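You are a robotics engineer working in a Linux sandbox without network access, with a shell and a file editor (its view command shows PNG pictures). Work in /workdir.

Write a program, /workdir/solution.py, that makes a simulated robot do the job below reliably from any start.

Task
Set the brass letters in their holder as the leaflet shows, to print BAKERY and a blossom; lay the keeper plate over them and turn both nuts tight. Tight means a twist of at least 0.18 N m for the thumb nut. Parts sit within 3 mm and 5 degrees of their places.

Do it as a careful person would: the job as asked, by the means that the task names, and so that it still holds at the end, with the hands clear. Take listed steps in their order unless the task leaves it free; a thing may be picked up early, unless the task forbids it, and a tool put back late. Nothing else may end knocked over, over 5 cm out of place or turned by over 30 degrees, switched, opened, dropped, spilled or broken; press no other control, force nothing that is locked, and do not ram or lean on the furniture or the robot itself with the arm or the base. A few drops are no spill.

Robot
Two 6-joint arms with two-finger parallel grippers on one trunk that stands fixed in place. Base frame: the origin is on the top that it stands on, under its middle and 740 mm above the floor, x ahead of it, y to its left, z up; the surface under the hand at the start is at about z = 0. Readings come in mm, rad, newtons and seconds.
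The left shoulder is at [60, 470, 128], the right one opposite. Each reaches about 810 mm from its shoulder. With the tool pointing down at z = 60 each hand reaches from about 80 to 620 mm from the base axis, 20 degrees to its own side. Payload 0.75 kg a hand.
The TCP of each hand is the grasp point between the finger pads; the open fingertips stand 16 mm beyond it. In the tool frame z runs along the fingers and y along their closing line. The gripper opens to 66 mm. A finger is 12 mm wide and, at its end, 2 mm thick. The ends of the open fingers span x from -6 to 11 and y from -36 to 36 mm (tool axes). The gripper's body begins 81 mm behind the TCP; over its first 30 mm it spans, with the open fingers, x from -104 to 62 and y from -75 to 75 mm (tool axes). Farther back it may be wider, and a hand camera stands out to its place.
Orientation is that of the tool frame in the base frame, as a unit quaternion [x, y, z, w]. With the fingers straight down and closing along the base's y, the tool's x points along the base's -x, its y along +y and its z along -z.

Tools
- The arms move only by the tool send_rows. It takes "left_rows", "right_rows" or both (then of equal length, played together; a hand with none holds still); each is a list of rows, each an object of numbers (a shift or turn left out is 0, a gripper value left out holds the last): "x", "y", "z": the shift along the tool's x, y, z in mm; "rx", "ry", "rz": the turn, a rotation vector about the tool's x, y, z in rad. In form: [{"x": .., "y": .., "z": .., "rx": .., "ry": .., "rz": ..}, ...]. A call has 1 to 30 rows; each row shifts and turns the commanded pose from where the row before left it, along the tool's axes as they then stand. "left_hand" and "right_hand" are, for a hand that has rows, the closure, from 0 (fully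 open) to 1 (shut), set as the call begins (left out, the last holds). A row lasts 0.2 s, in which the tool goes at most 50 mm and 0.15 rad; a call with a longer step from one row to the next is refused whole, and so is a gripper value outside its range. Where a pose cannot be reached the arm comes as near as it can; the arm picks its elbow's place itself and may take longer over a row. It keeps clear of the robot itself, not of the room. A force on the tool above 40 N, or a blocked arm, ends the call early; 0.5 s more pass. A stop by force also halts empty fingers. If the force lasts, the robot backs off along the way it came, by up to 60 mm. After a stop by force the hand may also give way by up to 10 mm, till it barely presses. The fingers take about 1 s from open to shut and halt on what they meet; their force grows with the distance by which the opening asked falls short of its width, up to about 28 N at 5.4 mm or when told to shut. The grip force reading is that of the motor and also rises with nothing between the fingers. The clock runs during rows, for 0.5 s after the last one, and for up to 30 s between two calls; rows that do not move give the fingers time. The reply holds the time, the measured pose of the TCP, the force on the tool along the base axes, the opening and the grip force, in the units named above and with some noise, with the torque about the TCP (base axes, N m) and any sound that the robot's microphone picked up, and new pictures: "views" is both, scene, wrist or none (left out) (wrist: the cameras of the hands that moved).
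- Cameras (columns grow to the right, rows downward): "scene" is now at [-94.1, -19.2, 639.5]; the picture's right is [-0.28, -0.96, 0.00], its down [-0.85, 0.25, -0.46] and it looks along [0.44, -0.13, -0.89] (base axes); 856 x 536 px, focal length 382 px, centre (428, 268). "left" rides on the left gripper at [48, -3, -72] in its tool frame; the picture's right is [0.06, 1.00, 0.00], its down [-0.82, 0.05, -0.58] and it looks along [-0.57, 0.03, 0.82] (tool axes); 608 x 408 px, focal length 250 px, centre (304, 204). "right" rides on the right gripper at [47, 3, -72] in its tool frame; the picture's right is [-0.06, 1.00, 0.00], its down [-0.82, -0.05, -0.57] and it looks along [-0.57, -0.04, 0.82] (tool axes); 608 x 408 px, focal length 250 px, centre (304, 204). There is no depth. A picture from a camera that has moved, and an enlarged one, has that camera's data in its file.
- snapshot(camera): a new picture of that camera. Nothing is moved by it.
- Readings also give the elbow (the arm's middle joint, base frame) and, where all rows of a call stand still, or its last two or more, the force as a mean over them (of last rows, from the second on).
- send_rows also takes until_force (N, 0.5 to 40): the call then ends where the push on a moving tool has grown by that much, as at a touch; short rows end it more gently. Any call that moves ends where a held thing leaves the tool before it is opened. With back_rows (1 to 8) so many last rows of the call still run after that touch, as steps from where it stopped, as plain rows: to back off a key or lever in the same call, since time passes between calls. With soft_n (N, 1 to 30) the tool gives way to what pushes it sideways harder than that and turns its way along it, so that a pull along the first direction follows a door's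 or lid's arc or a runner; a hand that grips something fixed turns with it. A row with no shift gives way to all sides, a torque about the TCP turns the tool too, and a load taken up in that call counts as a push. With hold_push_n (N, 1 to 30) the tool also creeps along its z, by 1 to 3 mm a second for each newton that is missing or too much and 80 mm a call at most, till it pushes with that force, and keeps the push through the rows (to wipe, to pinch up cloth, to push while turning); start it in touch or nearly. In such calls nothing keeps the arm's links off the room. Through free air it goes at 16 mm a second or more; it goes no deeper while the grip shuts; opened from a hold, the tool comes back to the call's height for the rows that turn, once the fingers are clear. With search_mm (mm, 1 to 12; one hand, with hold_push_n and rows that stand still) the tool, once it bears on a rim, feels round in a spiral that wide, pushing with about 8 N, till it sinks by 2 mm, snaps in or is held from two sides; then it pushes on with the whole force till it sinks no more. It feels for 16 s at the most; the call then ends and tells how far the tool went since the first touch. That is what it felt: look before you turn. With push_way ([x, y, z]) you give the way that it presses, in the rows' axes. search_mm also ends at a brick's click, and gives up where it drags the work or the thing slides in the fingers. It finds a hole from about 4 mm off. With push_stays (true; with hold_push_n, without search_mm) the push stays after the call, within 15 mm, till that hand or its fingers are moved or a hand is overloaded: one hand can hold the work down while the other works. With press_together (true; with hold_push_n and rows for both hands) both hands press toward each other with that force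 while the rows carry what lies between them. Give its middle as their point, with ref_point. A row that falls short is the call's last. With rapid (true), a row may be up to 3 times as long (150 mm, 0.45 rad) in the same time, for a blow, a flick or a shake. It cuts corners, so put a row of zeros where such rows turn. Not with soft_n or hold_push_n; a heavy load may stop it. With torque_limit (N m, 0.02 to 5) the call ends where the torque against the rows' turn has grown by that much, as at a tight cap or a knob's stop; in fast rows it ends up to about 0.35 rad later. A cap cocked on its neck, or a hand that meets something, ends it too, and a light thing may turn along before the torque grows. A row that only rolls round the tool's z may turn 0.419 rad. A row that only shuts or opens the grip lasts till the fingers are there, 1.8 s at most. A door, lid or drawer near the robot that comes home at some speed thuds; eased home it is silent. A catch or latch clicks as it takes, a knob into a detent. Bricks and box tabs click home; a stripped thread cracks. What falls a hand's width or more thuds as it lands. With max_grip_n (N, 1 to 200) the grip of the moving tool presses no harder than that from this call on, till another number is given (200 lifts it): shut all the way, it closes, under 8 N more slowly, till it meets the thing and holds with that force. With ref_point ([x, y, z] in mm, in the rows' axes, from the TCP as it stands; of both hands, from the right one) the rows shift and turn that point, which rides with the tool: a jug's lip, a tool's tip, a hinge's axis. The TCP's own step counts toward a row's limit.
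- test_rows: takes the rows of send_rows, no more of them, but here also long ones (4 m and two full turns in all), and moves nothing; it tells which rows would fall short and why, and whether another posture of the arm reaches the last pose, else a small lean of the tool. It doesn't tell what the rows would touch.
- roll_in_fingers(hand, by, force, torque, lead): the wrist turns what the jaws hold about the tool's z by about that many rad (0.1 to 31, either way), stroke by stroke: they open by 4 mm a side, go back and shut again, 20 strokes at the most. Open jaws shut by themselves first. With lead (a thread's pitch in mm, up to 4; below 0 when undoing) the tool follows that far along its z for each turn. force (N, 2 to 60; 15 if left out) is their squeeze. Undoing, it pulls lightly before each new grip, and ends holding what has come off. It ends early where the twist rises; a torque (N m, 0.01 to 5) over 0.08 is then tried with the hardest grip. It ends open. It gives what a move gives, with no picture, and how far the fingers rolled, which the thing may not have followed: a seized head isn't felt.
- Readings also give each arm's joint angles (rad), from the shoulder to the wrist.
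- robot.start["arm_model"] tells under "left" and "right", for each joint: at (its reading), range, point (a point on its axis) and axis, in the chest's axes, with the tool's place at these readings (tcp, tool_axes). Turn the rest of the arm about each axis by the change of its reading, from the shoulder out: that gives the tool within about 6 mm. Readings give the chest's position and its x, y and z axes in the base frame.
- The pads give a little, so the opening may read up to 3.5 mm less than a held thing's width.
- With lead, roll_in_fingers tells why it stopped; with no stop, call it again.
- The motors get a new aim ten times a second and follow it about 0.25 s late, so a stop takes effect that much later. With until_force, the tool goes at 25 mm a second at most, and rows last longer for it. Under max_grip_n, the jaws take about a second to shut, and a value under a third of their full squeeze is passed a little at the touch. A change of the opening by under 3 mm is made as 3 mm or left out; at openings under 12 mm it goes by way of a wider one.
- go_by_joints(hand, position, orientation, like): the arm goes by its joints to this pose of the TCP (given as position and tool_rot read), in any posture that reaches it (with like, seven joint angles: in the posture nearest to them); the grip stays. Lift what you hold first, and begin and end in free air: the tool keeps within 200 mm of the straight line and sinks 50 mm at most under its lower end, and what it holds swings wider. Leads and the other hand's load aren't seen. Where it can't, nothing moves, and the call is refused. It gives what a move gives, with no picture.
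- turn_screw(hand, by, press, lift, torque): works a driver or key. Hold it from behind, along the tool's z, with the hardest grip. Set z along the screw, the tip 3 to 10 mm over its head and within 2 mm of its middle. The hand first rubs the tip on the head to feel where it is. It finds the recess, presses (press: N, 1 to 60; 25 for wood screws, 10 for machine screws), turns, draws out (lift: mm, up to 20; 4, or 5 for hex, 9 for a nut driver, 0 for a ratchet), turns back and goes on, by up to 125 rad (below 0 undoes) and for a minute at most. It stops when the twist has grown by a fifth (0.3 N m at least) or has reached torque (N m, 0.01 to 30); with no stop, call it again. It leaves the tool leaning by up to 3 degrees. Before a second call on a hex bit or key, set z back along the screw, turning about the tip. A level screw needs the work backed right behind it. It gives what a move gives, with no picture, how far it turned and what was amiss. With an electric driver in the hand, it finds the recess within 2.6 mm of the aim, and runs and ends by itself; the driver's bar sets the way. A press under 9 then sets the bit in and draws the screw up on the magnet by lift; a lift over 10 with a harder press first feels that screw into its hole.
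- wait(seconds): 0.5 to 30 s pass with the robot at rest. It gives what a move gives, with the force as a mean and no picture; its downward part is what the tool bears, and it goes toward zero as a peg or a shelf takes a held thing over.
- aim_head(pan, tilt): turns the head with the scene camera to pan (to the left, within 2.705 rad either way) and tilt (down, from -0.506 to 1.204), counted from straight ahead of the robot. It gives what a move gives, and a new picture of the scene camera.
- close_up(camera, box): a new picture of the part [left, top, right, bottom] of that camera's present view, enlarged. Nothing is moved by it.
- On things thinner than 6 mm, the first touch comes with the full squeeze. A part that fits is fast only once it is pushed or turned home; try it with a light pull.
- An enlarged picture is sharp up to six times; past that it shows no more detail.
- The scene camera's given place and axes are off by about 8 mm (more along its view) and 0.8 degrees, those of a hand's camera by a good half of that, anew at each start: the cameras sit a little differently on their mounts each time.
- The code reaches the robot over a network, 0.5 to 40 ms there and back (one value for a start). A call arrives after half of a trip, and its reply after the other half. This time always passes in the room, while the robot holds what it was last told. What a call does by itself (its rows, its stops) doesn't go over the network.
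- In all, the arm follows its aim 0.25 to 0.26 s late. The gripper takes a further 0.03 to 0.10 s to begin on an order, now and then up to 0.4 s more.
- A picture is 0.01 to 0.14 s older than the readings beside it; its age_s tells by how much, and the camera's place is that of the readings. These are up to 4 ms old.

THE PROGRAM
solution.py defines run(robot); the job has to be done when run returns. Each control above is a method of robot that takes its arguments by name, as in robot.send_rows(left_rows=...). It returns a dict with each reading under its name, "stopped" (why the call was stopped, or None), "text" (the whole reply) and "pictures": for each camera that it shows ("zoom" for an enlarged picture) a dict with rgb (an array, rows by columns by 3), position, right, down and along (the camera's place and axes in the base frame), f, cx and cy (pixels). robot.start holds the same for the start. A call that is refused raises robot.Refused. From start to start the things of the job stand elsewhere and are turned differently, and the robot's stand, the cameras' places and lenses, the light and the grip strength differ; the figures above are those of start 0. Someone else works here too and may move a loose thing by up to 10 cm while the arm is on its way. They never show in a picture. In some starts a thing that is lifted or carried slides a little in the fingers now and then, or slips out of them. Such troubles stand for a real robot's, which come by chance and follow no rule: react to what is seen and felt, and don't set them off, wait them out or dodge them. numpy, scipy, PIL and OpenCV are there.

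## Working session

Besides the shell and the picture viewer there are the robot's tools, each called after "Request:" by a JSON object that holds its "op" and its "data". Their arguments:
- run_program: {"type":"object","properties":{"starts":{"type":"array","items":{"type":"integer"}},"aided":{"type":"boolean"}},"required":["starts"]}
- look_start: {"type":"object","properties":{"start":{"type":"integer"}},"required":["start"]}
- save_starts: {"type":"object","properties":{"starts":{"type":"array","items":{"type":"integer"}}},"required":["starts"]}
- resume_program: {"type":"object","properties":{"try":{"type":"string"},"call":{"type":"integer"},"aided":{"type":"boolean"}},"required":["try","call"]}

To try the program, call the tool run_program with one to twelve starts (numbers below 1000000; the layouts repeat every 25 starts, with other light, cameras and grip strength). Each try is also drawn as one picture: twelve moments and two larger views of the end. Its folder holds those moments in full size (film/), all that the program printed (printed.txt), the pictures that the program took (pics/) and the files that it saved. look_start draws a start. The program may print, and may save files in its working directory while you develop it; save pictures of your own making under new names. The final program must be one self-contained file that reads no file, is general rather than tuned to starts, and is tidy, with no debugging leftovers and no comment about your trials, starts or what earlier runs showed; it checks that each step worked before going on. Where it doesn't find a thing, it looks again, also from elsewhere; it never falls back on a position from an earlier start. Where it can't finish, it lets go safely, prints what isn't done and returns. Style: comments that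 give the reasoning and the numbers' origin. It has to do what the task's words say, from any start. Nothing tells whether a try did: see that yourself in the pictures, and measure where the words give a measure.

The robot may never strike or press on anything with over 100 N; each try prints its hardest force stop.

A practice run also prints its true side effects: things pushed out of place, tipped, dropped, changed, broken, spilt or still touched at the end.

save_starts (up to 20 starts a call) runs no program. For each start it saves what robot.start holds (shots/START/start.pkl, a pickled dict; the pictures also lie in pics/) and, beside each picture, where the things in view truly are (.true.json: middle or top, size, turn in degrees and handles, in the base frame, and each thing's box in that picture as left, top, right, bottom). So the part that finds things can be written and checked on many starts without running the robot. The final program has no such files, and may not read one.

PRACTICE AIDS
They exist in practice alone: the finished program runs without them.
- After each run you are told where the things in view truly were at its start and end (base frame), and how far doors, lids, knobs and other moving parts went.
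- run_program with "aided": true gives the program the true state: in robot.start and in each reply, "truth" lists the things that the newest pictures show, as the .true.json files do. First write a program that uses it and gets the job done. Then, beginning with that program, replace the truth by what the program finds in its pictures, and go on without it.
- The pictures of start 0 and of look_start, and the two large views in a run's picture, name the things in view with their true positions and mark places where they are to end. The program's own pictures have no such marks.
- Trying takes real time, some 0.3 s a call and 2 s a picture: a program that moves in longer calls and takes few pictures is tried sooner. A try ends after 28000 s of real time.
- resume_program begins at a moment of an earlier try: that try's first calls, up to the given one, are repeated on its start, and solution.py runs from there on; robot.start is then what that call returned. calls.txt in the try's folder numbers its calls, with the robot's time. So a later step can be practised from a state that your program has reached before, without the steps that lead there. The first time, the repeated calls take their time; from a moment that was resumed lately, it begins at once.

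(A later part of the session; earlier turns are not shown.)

```bash
cd /workdir; wc -l src/*.py dev/*.py; cat src/p6_job.py
```

```text
     7 src/p0_head.py
    81 src/p1_geom.py
   160 src/p2_vision.py
   126 src/p3_parts.py
   175 src/p4_scene.py
   202 src/p5_arm.py
   377 src/p6_job.py
    10 dev/an2.py
    36 dev/bundle.py
    72 dev/debug.py
    21 dev/e1.py
    25 dev/e2.py
    54 dev/e3.py
    59 dev/e4.py
    52 dev/e5.py
    15 dev/e6.py
    38 dev/explib.py
    22 dev/geo1.py
    23 dev/geo10.py
    28 dev/geo11.py
    30 dev/geo12.py
    26 dev/geo13.py
    59 dev/geo2.py
    16 dev/geo3.py
    48 dev/geo4.py
    17 dev/geo5.py
    16 dev/geo6.py
    53 dev/geo7.py
    88 dev/geo7b.py
    27 dev/geo8.py
    37 dev/geo9.py
    27 dev/geo9b.py
    37 dev/glyphs.py
    12 dev/kin.py
     6 dev/sub.py
    17 dev/t1.py
    18 dev/t2.py
    35 dev/t3.py
    14 dev/t4.py
     5 dev/t5.py
   127 dev/vcore.py
  2298 total
# ---------------------------------------------------------------------------
# The job
# ---------------------------------------------------------------------------

SPARE = 7.0                             # gap at each finger as it comes down or lets go
TILTED = [8, 8, 8, 0.05, 0.05, 0.05]    # spread of a fit in a hand's picture
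HEAD_POSES = [(-0.05, 1.2), (0.6, 1.2), (-0.7, 1.2), (0.0, 0.9)]  # the first shows the whole table
TIGHT = 0.18                            # N m, as the task asks
PITCH = 1.0                             # of the M6 thread


def grasp(part, quarter=0, lean=0.0):
    """The tool's pose in a part's axes, turned by quarters and leaning about the closing line."""
    # Fingertips: on a block 3 mm over its foot, so that they clear the holder; on the keeper
    # at its underside; on a nut clear of the keeper. The pads' middle is at tool x = 4, but
    # a nut has to lie near the axis that the wrist rolls about.
    height, middle = (0.3, 4.3) if part is KEEPER else (3.5, 1.5) if part.round else (FOOT_TOP + 3.3, 4.3)
    height += 4 * abs(np.sin(lean))
    return shift(z=height) @ turn(z=quarter * np.pi / 2) @ turn(y=lean) @ DOWN @ shift(-middle, 0, -TIP)


def span(part, hold):
    """The part's width between the fingers."""
    return 2 * (part.grip[1] if abs(hold[1, 1]) > 0.7 else part.grip[0])


def room_for(arm, T, opening, boxes):
    """The room (mm) that arm and hand have to spare at the tool pose T; below 0 there is none."""
    reach = min(leeway(arm.side, T), leeway(arm.side, raised(T, CRUISE - T[2, 3])))
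    if reach < 0:
        return reach - 100
    tips = [f[:4] + (f[4:8] - f[:4]) * s for f in fingers(opening) for s in (0, 0.3, 0.6, 1)]
    return min(reach, room(carry(T, np.concatenate([GRIPPER, *tips])), boxes))


def room_to_take(arm, part, T, hold, boxes):
    return room_for(arm, T @ hold, span(part, hold) + 2 * SPARE, boxes)


class Job:
    def __init__(self, robot):
        self.link = Link(robot)
        self.left, self.right = Arm(self.link, "left"), Arm(self.link, "right")
        self.scene = Scene(self.link)
        self.tight = set()

    # ----- getting about

    def travel(self, arm, goal):
        leaflet = shift(400) @ ACROSS if self.scene.leaflet is None else self.scene.leaflet
        arm.move(arm.route(goal, leaflet))
        arm.leads = []

    def park(self, arm):
        """Out to the side, where the hand hides nothing from the head camera."""
        goal = shift(270, SHOULDERS[arm.side][1], 220) @ turn(z=np.pi) @ DOWN
        if apart(arm.tool, goal) > 20:
            self.travel(arm, goal)

    # ----- taking and putting down

    def sight(self, arm, part, T, first):
        """The part's pose near T, as the hand's camera sees it."""
        view = arm.look(carry(T, (0, 0, part.top)), 1.0 if part is KEEPER else 2.5)
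        if first:
            T = search(view, part.mark, T, 18, 1.5, [0] if part.round else fan(9, 1.5))[0]
        T, quality = fit(view, part.edges, T, part.spread, 1.5, arm.hidden(view))
        if quality < 0.5 or tilt(T) > 0.15:
            raise Trouble(f"the {part.name} is not where it was")
        return arm.level(T)

    def reach(self, arm, part, T, hold):
        """Bring the open fingers down beside the part; returns its pose as the hand sees it."""
        above = part.top + 5 - carry(hold, (0, 0, TIP))[2]
        self.travel(arm, raised(T @ hold, above + 25))
        arm.set_opening(span(part, hold) + 2 * SPARE)
        arm.settle(raised(T @ hold, above + 20))
        surveyed, T = T, self.sight(arm, part, T, True)
        arm.error = (T - surveyed)[:3, 3]
        # Two pictures have to agree, or someone is just moving it.
        for _ in range(6):
            arm.settle(raised(T @ hold, above))
            before, T = T, self.sight(arm, part, T, False)
            if apart(before, T) < 2.5 and apart(arm.tool, T @ hold) < 1.5:
                break
        else:
            raise Trouble(f"the hand doesn't come to rest over the {part.name}")
        arm.move([T @ hold], 8)
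        if arm.tool[2, 3] > (T @ hold)[2, 3] + 3:
            raise Trouble(f"the fingers didn't get down beside the {part.name}")
        return T

    def pick(self, arm, part, T, hold):
        T, width = self.reach(arm, part, T, hold), span(part, hold)
        arm.set_opening(0)
        # The pads give, so the opening reads up to 3.5 mm less than the width.
        if not width - 4.5 < arm.opening < width + 2:
            raise Trouble(f"the fingers missed the {part.name}")
        arm.load, arm.grip = part, inv(arm.tool) @ T
        arm.grip[1, 3] = 0
        arm.move([raised(arm.tool, 55)], 15)
        self.check_grip(arm)

    def check_grip(self, arm, view=None, down=False):
        """Measure anew how the load sits in the fingers: it may have slid."""
        part = arm.load
        if arm.opening < 2 * min(part.grip) - 6:
            arm.load = None
            raise Trouble(f"the {part.name} slipped out of the fingers")
        view = view or arm.look(carry(arm.tool, (4, 0, 10)), 1.0 if part is KEEPER else 2.5)
        # Once it is down only its top shows, and it can only have been pushed up.
        edges, spread = (part.mark, [0.05, 0.3, 4, 1e-4, 1e-4, 0.01]) if down else (part.edges, part.spread)
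        T, quality = fit(view, edges, arm.tool @ arm.grip, spread, 1.5, arm.hidden(view, False))
        if quality < 0.45:
            raise Trouble(f"the {part.name} sits badly in the fingers")
        arm.grip = inv(arm.tool) @ T

    def let_go(self, arm):
        arm.set_opening(arm.opening + 2 * SPARE)
        arm.load = None
        arm.move([raised(arm.tool, 45)], 15)

    def put_down(self, arm, T):
        goal = shift(*arm.error) @ T @ inv(arm.grip)
        self.travel(arm, raised(goal, 40))
        arm.settle(raised(goal, 14))
        # The table's height is known only to some millimetres: go down till the hand stays behind.
        for depth in range(-8, 15, 3):
            arm.move([raised(goal, -depth)], 8)
            if arm.tool[2, 3] > goal[2, 3] - depth + 3:
                break
        self.let_go(arm)

    def free_spot(self, arm, part, hold, boxes):
        """A clear place where this hand can put the part and the right hand can take it well."""
        def spare(S):
            mine = room_to_take(arm, part, S, hold, boxes)
            return mine if mine < 0 else min(mine, room_to_take(self.right, part, S, grasp(part), boxes))

        spots = [shift(x, y) for x in range(60, 380, 15) for y in range(-375, 120, 15)]
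        spots = [S @ turn(z=k * np.pi / 2) for S in spots for k in range(-1, 3)
                 if leeway(arm.side, S @ turn(z=np.pi) @ hold) > -60 and room(carry(S, oval(20, 20, 5)), boxes) > 3]
        best = max(spots, key=lambda S: min(spare(S), 25) - apart(S, shift(200, -100)) / 100, default=None)
        return best if best is not None and spare(best) > 2 else None

    def fetch(self, thing):
        """Get the thing into the right hand; False if it first had to be put within its reach."""
        part, boxes = thing.part, self.scene.obstacles(thing)
        self.scene.loose.remove(thing)
        poses = [thing.T @ turn(z=a) for a in fan(165, 30)] if part.round else [thing.T]
        T = max(poses, key=lambda T: min(room_to_take(self.right, part, T, grasp(part), boxes), 10)
                - abs(wrap(heading(T) + np.pi / 2)))
        if room_to_take(self.right, part, T, grasp(part), boxes) > 0:
            self.pick(self.right, part, T, grasp(part))
            return True
        ways = [(arm, T, grasp(part, quarter, lean), lean) for arm in (self.right, self.left) for T in poses
                for quarter in range(1 if part.round else 4) for lean in (0, 0.25, -0.25, 0.5, -0.5)]
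        ways.sort(key=lambda way: 12 * abs(way[3]) - min(room_to_take(way[0], part, *way[1:3], boxes), 6))
        for arm, T, hold, _ in ways[:6]:
            spot = self.free_spot(arm, part, hold, boxes)
            if spot is not None:
                self.pick(arm, part, T, hold)
                self.put_down(arm, spot)
                return False
        raise Trouble(f"no hand can get at the {part.name}")

    # ----- blocks and keeper

    def sight_holder(self, arm, view, holder, first):
        """The holder's pose from its own edges and the glyphs that are set."""
        seated, hidden = self.scene.seated, arm.hidden(view)
        glyphs = [placed(T, part.mark) for part, T in seated]
        if first and seated:
            holder = search(view, np.concatenate(glyphs), holder, 18, 1.5, fan(6, 1))[0]
        elif first:
            holder = search(view, HOLDER.mark[HOLDER.mark[:, 0, 0] > 40], holder, 18, 0.8, fan(6, 1))[0]
            holder = fit(view, HOLDER.mark, holder, TILTED, 2.5, hidden)[0]
        edges = placed(self.scene.cover, KEEPER.edges) if self.scene.covered else HOLDER.edges
        edges = edges[view.shows(carry(holder, edges[:, 0]))]
        behind = view.cover([carry(holder @ T, solid) for part, T in seated for solid in part.solids])
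        edges = edges[behind[tuple(view.project(carry(holder, edges[:, 0]))[:, ::-1].astype(int).T)] == 0]
        holder, quality = fit(view, np.concatenate([edges, *glyphs]), holder, TILTED, 2 if first else 1, hidden)
        if quality < 0.4:
            raise Trouble("the hand's camera doesn't make out the holder")
        return arm.level(holder)

    def observe(self, arm, holder, first=False, down=False):
        """Load and holder from one picture, so that the arm's errors drop out."""
        zoom = 1.0 if first or arm.load is KEEPER else 2.0
        view = arm.look(carry(arm.tool, (14, 0, 20)), zoom)
        self.check_grip(arm, view if zoom > 1 or arm.load is KEEPER else None, down)
        return self.sight_holder(arm, view, holder, first)

    def lower(self, arm, place, way, tolerance):
        """Bring the load to its place in the holder by a way of (along, up) offsets."""
        def tool_at(x, z):
            return holder @ place @ shift(x, 0, z) @ inv(arm.grip)

        def miss(x, z):
            return inv(holder @ place @ shift(x, 0, z)) @ arm.tool @ arm.grip

        holder, part = self.scene.holder, arm.load
        # An empty holder is known by its end, which shows only from further along.
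        lookout = tool_at(0 if self.scene.seated else 40, way[0][1] + 10)
        self.travel(arm, raised(lookout, 10))
        arm.settle(lookout)
        holder = self.observe(arm, holder, True)
        for _ in range(4):
            for _ in range(8):
                arm.settle(tool_at(*way[0]))
                holder = self.observe(arm, holder)
                if (np.abs(carry(miss(*way[0]), part.body) - part.body)[:, :2] < tolerance).all():
                    break
            arm.move([tool_at(*offset) for offset in way[1:]], 4)
            holder = self.observe(arm, holder, down=True)
            if miss(0, 0)[2, 3] < 2.5:
                return self.let_go(arm)
            # Up and away from the neighbour, so as not to drag it along.
            arm.move([tool_at(2 * way[0][0], 6), tool_at(2 * way[0][0], way[0][1] + 10)], 10)
        raise Trouble(f"the {part.name} doesn't go home")

    def set_block(self, thing):
        if self.fetch(thing):
            # The whole row has 1 mm of play. So each block comes down beside its neighbour and
            # closes up as it sinks; the last has to lean on it before it meets the rim.
            gap = 0 if thing.part is LINE[-1] else 1
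            way = [(-2.5, RELIEF + 4), (-2.5, RELIEF - 3), (-gap, DEPTH + 1), (1, 0), (1, -2)]
            self.lower(self.right, slot(self.scene.seated, thing.part), way, (1.5, 0.8))

    def lay_keeper(self):
        if self.scene.keeper is None:
            raise Trouble("the keeper is not in sight")
        self.pick(self.right, KEEPER, self.scene.keeper, grasp(KEEPER))
        self.lower(self.right, np.eye(4), [(0, RELIEF - DEPTH + 4), (0, 0), (0, -1)], (0.9, 0.9))

    # ----- the nuts

    def sweep(self, arm, x):
        """The headings, first and last, between which the hand can turn a nut on this stud."""
        stud = shift(*carry(self.scene.holder, (x, 0, THICK)))
        outward = np.arctan2(*(stud[:2, 3] - SHOULDERS[arm.side][:2])[::-1])
        tall = [box for box in self.scene.obstacles() if box[1][2] > 50]
        runs = itertools.groupby(outward - np.arange(0.4, 5.9, 0.1),
                                 lambda a: room_for(arm, stud @ turn(z=a) @ grasp(NUT), OPEN, tall) > 0)
        headings = max((list(run) for free, run in runs if free), key=len)
        return headings[0], headings[-1]

    def start_nut(self, thing, x):
        """Set a nut on its stud and give it a first turn, so that it stays there."""
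        if not self.fetch(thing):
            return
        arm, holder = self.right, self.scene.holder
        first, last = self.sweep(arm, x)
        facing = np.clip(-np.pi / 2, last + 1.5, first)

        def tool_at(z, back=0):
            return shift(*carry(holder, (x, 0, STUD_TOP + z))) @ turn(z=facing) @ shift(-back) @ inv(arm.grip)

        # From straight above, the nut would hide the stud.
        self.travel(arm, tool_at(30, 22))
        arm.settle(tool_at(18, 22))
        holder = self.observe(arm, holder, True)
        arm.settle(tool_at(10, 22))
        holder = self.observe(arm, holder)
        view = arm.look(carry(holder, (x, 0, STUD_TOP)), 4)
        T, score = search(view, STUD_TIP, holder @ shift(x), 3.5, 5, [0])
        if score > 0.5:
            holder = fit(view, STUD_TIP, T, LEVEL, 0.3)[0] @ shift(-x)
        for _ in range(8):
            arm.settle(tool_at(5))
            if apart(arm.tool, tool_at(0)) < 0.7:
                break
        arm.move([tool_at(-4)], 3)
        arm.roll(facing - last, 0.3)
        self.let_go(arm)

    def twist(self, arm):
        """Turn the nut on in small steps; returns the highest torque that it took."""
        # The reading holds the wrist's friction, so first take that with open fingers.
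        arm.roll(0.1)
        idle, best = arm.torque(), 0.0
        arm.set_opening(0)
        for _ in range(12):
            arm.roll(0.015)
            best = max(best, arm.torque() - idle)
            if best > 1.6 * TIGHT:
                break
        return best

    def tighten(self, x):
        arm, hold = self.right, grasp(SET_NUT)
        first, last = self.sweep(arm, x)
        T = self.reach(arm, SET_NUT, shift(*self.scene.nuts[x][:3, 3]) @ turn(z=first), hold)
        start, seated = arm.wrist, False
        for _ in range(int(10 * 2 * np.pi / (first - last)) + 3):  # 8 mm of thread, and some to spare
            if seated and self.twist(arm) > 1.25 * TIGHT:
                self.tight.add(x)
                return self.let_go(arm)
            arm.set_opening(0)
            if not 2 * NUT_RADIUS - 4 < arm.opening < 2 * NUT_RADIUS + 3:
                raise Trouble("the fingers missed the nut")
            seated = arm.roll(first - last - (arm.wrist - start), TIGHT)
            sunk = PITCH * (arm.wrist - start) / (2 * np.pi)
            arm.set_opening(2 * NUT_RADIUS + 2 * SPARE)
            arm.roll(start - arm.wrist)
            arm.command([raised(arm.aim, -sunk)], 5)
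            # Fingertips that sank onto the keeper would rub there and feign a tight nut.
            T = self.sight(arm, SET_NUT, raised(T, -sunk), False)
            if apart(arm.tool, T @ hold) > 2.5 or abs((arm.tool - T @ hold)[2, 3]) > 1.5:
                arm.move([raised(arm.tool, 30)], 15)
                T = self.reach(arm, SET_NUT, T, hold)
        raise Trouble("the nut doesn't get tight")

    # ----- the whole

    def undone(self):
        scene = self.scene
        steps = [f"set the {part.name}" for part in LINE[len(scene.seated):]]
        steps += [] if scene.covered else ["lay the keeper on"]
        for x, side in ((STUD, "right"), (-STUD, "left")):
            steps += [] if x in self.tight and x in scene.nuts else [f"tighten the {side} nut"]
        return steps

    def find(self, part):
        found = [thing for thing in self.scene.loose if thing.part is part]
        if not found:
            raise Trouble(f"the {part.name} is not in sight")
        return min(found, key=lambda thing: thing.T[1, 3])

    def step(self):
        """Do the first thing that the survey shows to be undone."""
        scene = self.scene
        self.tight &= set(scene.nuts)
        x = -STUD if STUD in self.tight else STUD
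        if len(scene.seated) < len(LINE):
            self.set_block(self.find(LINE[len(scene.seated)]))
        elif not scene.covered:
            self.lay_keeper()
        elif x in scene.nuts:
            self.tighten(x)
        else:
            self.start_nut(self.find(NUT), x)

    def withdraw(self, arm):
        """Put down what the hand still holds, and park it."""
        if arm.load is not None and arm.opening > 10:
            arm.move([raised(arm.tool, 35)], 15)
            spot = self.scene.rest if arm.load is KEEPER else self.free_spot(
                arm, arm.load, inv(arm.grip), self.scene.obstacles())
            self.put_down(arm, spot)
        elif arm.tool[2, 3] < CRUISE:
            self.let_go(arm)
        arm.load = None
        self.park(arm)

    def run(self):
        for arm in (self.left, self.right):
            self.park(arm)
            arm.calibrate()
        tries = collections.Counter()
        while True:
            try:
                self.scene.survey(*HEAD_POSES[0])
                todo = self.undone()
                tries[len(todo)] += 1
                if not todo or tries[len(todo)] > 7:
                    break
                self.step()
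            except Trouble as trouble:
                print(f"Trying again: {trouble}.")
            for arm in (self.left, self.right):
                self.withdraw(arm)
        print("Not done: " + ", ".join(todo) if todo else "Done.")


def run(robot):
    Job(robot).run()
```

```bash
cd /workdir; cat src/p5_arm.py
```

```text
# ---------------------------------------------------------------------------
# The arms
# ---------------------------------------------------------------------------

# Links, as in robot.start["arm_model"].
SHOULDERS = {"left": np.array([60, 470, 128.2]), "right": np.array([60, -470, 128.2])}
UPPER_ARM, FOREARM, HAND = np.array([60.0, 0.0, 300.0]), 300.0, 199.7
OPEN, TIP = 66.0, 16.0                  # the widest opening; fingertips beyond the TCP
DOWN = turn(x=np.pi)                    # the tool upright, its x along a part's x
CRUISE = 90.0                           # TCP height at which a load clears all on the table

# A finger as its camera sees it, measured from its pad: outline, and a body round it.
FINGER_OUTLINE = np.array([(13.2, 15, -9.5), (8.9, 0.4, 16.3), (-0.2, -0.4, 14.3), (-11.2, 3, -8)])
FINGER = np.array([(x, y, z) for xs, ys, z in (((-0.5, 9), (0, 2), 16), ((-12, 13.2), (0, 15), -9),
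                                               ((-25, 20), (4, 40), -45)) for x in xs for y in ys])
# The gripper's body from above: rail, camera and the overhang behind.
BODY_OUTLINE = [(25, 75), (57, 20), (57, -20), (25, -75), (-25, -75), (-104, -12), (-104, 12), (-25, 75)]
GRIPPER = np.concatenate([edge([(x, y, z) for x, y in BODY_OUTLINE], ANY, 12)[:, 0] for z in (-78, -115)])


def forward(side, q):
    upper, fore = turn(z=q[0]) @ turn(y=q[1]), turn(z=q[0]) @ turn(y=q[1] + q[2])
    wrist = SHOULDERS[side] + carry(upper, UPPER_ARM) + FOREARM * fore[:3, 2]
    return shift(*wrist) @ fore @ turn(z=q[3]) @ turn(y=q[4]) @ turn(z=q[5]) @ shift(z=HAND)


def backward(side, T):
    """The six joint angles for a tool pose, elbow up."""
    wrist = T[:3, 3] - HAND * T[:3, 2] - SHOULDERS[side]
    d, a, b = norm(wrist), norm(UPPER_ARM), FOREARM
    line, waist = np.arccos(wrist[2] / d), np.arctan2(wrist[1], wrist[0])
    upper = line - np.arccos(min(1, (a * a + d * d - b * b) / (2 * a * d))) - np.arctan2(UPPER_ARM[0], UPPER_ARM[2])
    fore = line + np.arccos(min(1, (b * b + d * d - a * a) / (2 * b * d)))
    M = (turn(z=waist) @ turn(y=fore)).T @ T
    return np.array([waist, upper, fore - upper, np.arctan2(M[1, 2], M[0, 2]),
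                     np.arccos(M[2, 2]), np.arctan2(M[2, 1], -M[2, 0])])


def leeway(side, T):
    """How far (mm, a rad counting as 60) the arm is from its full stretch and its joints' limits."""
    q = backward(side, T)
    stretch = norm(T[:3, 3] - HAND * T[:3, 2] - SHOULDERS[side])
    return min(585 - stretch, 60 * min(3.0 - q[2], 1.2 - abs(q[3]), q[4] - 0.35, 2.1 - q[4], 2.9 - abs(q[5])))


def fingers(opening):
    one = FINGER + (0, opening / 2, 0)
    return one, one * (1, -1, 1)


def room(points, boxes):
    """The least distance from the points to the boxes, beyond what each wants left free."""
    return min(norm(np.maximum(np.abs(carry(inv(T), points)) - half, 0), axis=1).min() - free
               for T, half, free in boxes)


class Arm:
    def __init__(self, link, side):
        self.link, self.side = link, side
        self.aim = self.reading()       # the commanded pose
        self.lead = np.zeros(6)         # of the aim over the reading, since the last settle()
        self.leads = []                 # the same for each settle() at this place
        self.error = np.zeros(3)        # from where the survey put a part to where the hand found it
        self.bias = np.eye(3)           # from the tool's attitude as read to the true one
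        self.eye = View(link.call("snapshot", camera=side)["pictures"][side])
        self.mount = inv(self.aim) @ self.eye.T
        self.load = self.grip = None    # the part in the hand, and its pose in the tool's axes

    def reading(self):
        readings = self.link.readings
        return pose(readings[self.side + "_position"], Rotation.from_quat(readings[self.side + "_tool_rot"]).as_matrix())

    @property
    def tool(self):
        T = self.reading()
        return pose(T[:3, 3], self.bias @ T[:3, :3])

    @property
    def opening(self):
        return self.link.readings[self.side + "_gripper_width"]

    @property
    def wrist(self):
        return self.link.readings[self.side + "_joint angles"][6]

    def torque(self):
        """Against a clockwise turn; a single reading scatters by 0.03 N m."""
        return np.mean([self.link.call("wait", seconds=0.5)[self.side + "_torque"][2] for _ in range(3)])

    def aim_for(self, T):
        return pose(T[:3, 3] + self.lead[:3], turn(*self.lead[3:])[:3, :3] @ self.bias.T @ T[:3, :3])

    def rows(self, aims, stride):
        rows, last = [], self.aim
        for aim in aims:
            n = int(max(norm((aim - last)[:3, 3]) / stride, norm(rotvec(inv(last) @ aim)) / 0.14)) + 1
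            for k in range(n):
                step = inv(blend(last, aim, k / n)) @ blend(last, aim, (k + 1) / n)
                rows.append(dict(zip(("x", "y", "z", "rx", "ry", "rz"), map(float, (*step[:3, 3], *rotvec(step))))))
            last = aim
        return rows

    def command(self, aims, stride, **options):
        rows = self.rows(aims, stride)
        for k in range(0, len(rows), 30):
            reply = self.link.call("send_rows", **{self.side + "_rows": rows[k:k + 30]}, **options)
            if reply["stopped"]:
                self.aim = self.reading()
                raise Trouble(f"the {self.side} arm was stopped: {reply['stopped']}")
        self.aim = aims[-1]

    def move(self, path, stride=30):
        self.command([self.aim_for(T) for T in path], stride)

    def allows(self, path):
        """Whether the robot itself finds no fault with this way."""
        rows = self.rows([self.aim_for(T) for T in path], 1000)
        return "would fall short" not in self.link.robot.test_rows(**{self.side + "_rows": rows[:30]})["text"]

    def settle(self, T):
        """Come to T so that it repeats to half a millimetre. Friction leaves each joint
        up to 0.011 rad short of its aim, so all six back off and come in from one side."""
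        if self.leads:
            self.lead = np.mean(self.leads[-4:], 0)
        aim = self.aim_for(T)
        q = backward(self.side, aim)
        back = backward(self.side, raised(aim, 18)) - q
        # The waist swings away from the mast, and the forearm's roll undoes most of that.
        away = np.sign(np.cross(aim[:3, 3] - SHOULDERS[self.side], aim[:3, 3])[2])
        back[[0, 1, 3, 5]] = 0.018 * away, min(back[1], -0.032), -0.035 * away, 0.04
        self.command([forward(self.side, q + back * s) for s in (1, 1, 0.6, 0.3, 0.1, 0, 0)], 20)
        now = self.reading()
        self.lead = np.r_[(self.aim - now)[:3, 3], rotvec(self.aim @ inv(now))]
        self.leads.append(self.lead)

    def set_opening(self, opening):
        self.command([self.aim] * 6, 1, **{self.side + "_hand": float(np.clip(1 - opening / OPEN, 0, 1))})

    def roll(self, angle, torque=None):
        """Turn about the tool's z, clockwise from above; True if this torque (N m) ended it."""
        n = int(abs(angle) / (0.2 if torque else 0.4)) + 1
        limit = {"torque_limit": torque} if torque else {}
        stopped = self.link.call("send_rows", **{self.side + "_rows": [{"rz": float(angle / n)}] * n}, **limit)["stopped"]
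        self.aim = self.reading() if stopped else self.aim @ turn(z=angle)
        return bool(stopped)

    def look(self, point, zoom):
        self.eye.T = self.tool @ self.mount
        return self.link.close_up(self.side, self.eye, point, zoom)

    def hidden(self, view, load=True):
        """Mask of what the fingers and their load hide."""
        bodies = [carry(self.tool, finger) for finger in fingers(self.opening)]
        if load and self.load is not None:
            bodies += [carry(self.tool @ self.grip, body) for body in self.load.solids]
        return view.cover(bodies)

    def level(self, T):
        """Take the tilt of T, which is truly level, as the error of the tool's reading."""
        fix = turn(*np.cross(T[:3, 2], UP))
        self.bias = fix[:3, :3] @ self.bias
        tcp = shift(*self.tool[:3, 3])
        return tcp @ fix @ inv(tcp) @ T

    def calibrate(self):
        """The camera sits some 4 mm off its given place: find it from the open fingers."""
        self.set_opening(OPEN)
        view, tool = self.look(carry(self.tool, (4, 0, 10)), 2.1), self.tool
        one = FINGER_OUTLINE + (0, self.opening / 2, 0)
        edges = np.concatenate([edge(line, DARK, step, (0, 0, 0), closed=False)
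                                for k, step in enumerate((1, 0.4, 1))
                                for line in (one[k:k + 2][::-1], one[k:k + 2] * (1, -1, 1))])
        T, quality = max((fit(view, edges, tool @ shift(x, y), [4, 4, 5, 0.007, 0.007, 0.007], 1.5, prior=tool)
                          for x in (-4, 0, 4) for y in (-4, 0, 4)), key=lambda f: f[1])
        self.mount = inv(T) @ tool @ self.mount
        return quality

    def route(self, goal, leaflet):
        """The way to the goal: up, out into the open, round the mast, in and down."""
        def clear(T):
            p = T[:3, 3].copy()
            p[2] = max(p[2], CRUISE)
            # The gripper sweeps 106 mm as it turns; the leaflet's face is 55 mm back at its height.
            x, y, _ = carry(inv(leaflet), p)
            p -= leaflet[:3, 1] * np.clip(min(y + 80, 340 - abs(x)), 0, None)
            for centre, radius in ((SHOULDERS[self.side][:2], 210), (np.zeros(2), 165)):
                p[:2] = centre + (p[:2] - centre) * max(1, radius / norm(p[:2] - centre))
            return pose(p, T[:3, :3])

        def facing(T):
            return turn(z=np.arctan2(*(T[:2, 3] - SHOULDERS[self.side][:2])[::-1]))

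        start = self.tool
        a, b = clear(start), clear(goal)
        # The wrist can't roll through its stop, where the tool's x faces away from the shoulder.
        rolls = [(heading(T @ DOWN) - heading(facing(T))) % (2 * np.pi) for T in (a, b)]
        leans = [turn(z=-heading(T @ DOWN)) @ pose(R=T[:3, :3]) for T in (a, b)]
        middle = []
        for s in np.linspace(0, 1, 2 + int(max(apart(a, b) / 40, abs(rolls[1] - rolls[0]) / 0.14))):
            at = clear(shift(*(a + (b - a) * s)[:3, 3]))
            middle.append(at @ facing(at) @ turn(z=rolls[0] + (rolls[1] - rolls[0]) * s) @ blend(*leans, s))
        return [raised(start, a[2, 3] - start[2, 3]), *middle, raised(goal, b[2, 3] - goal[2, 3]), goal]
```

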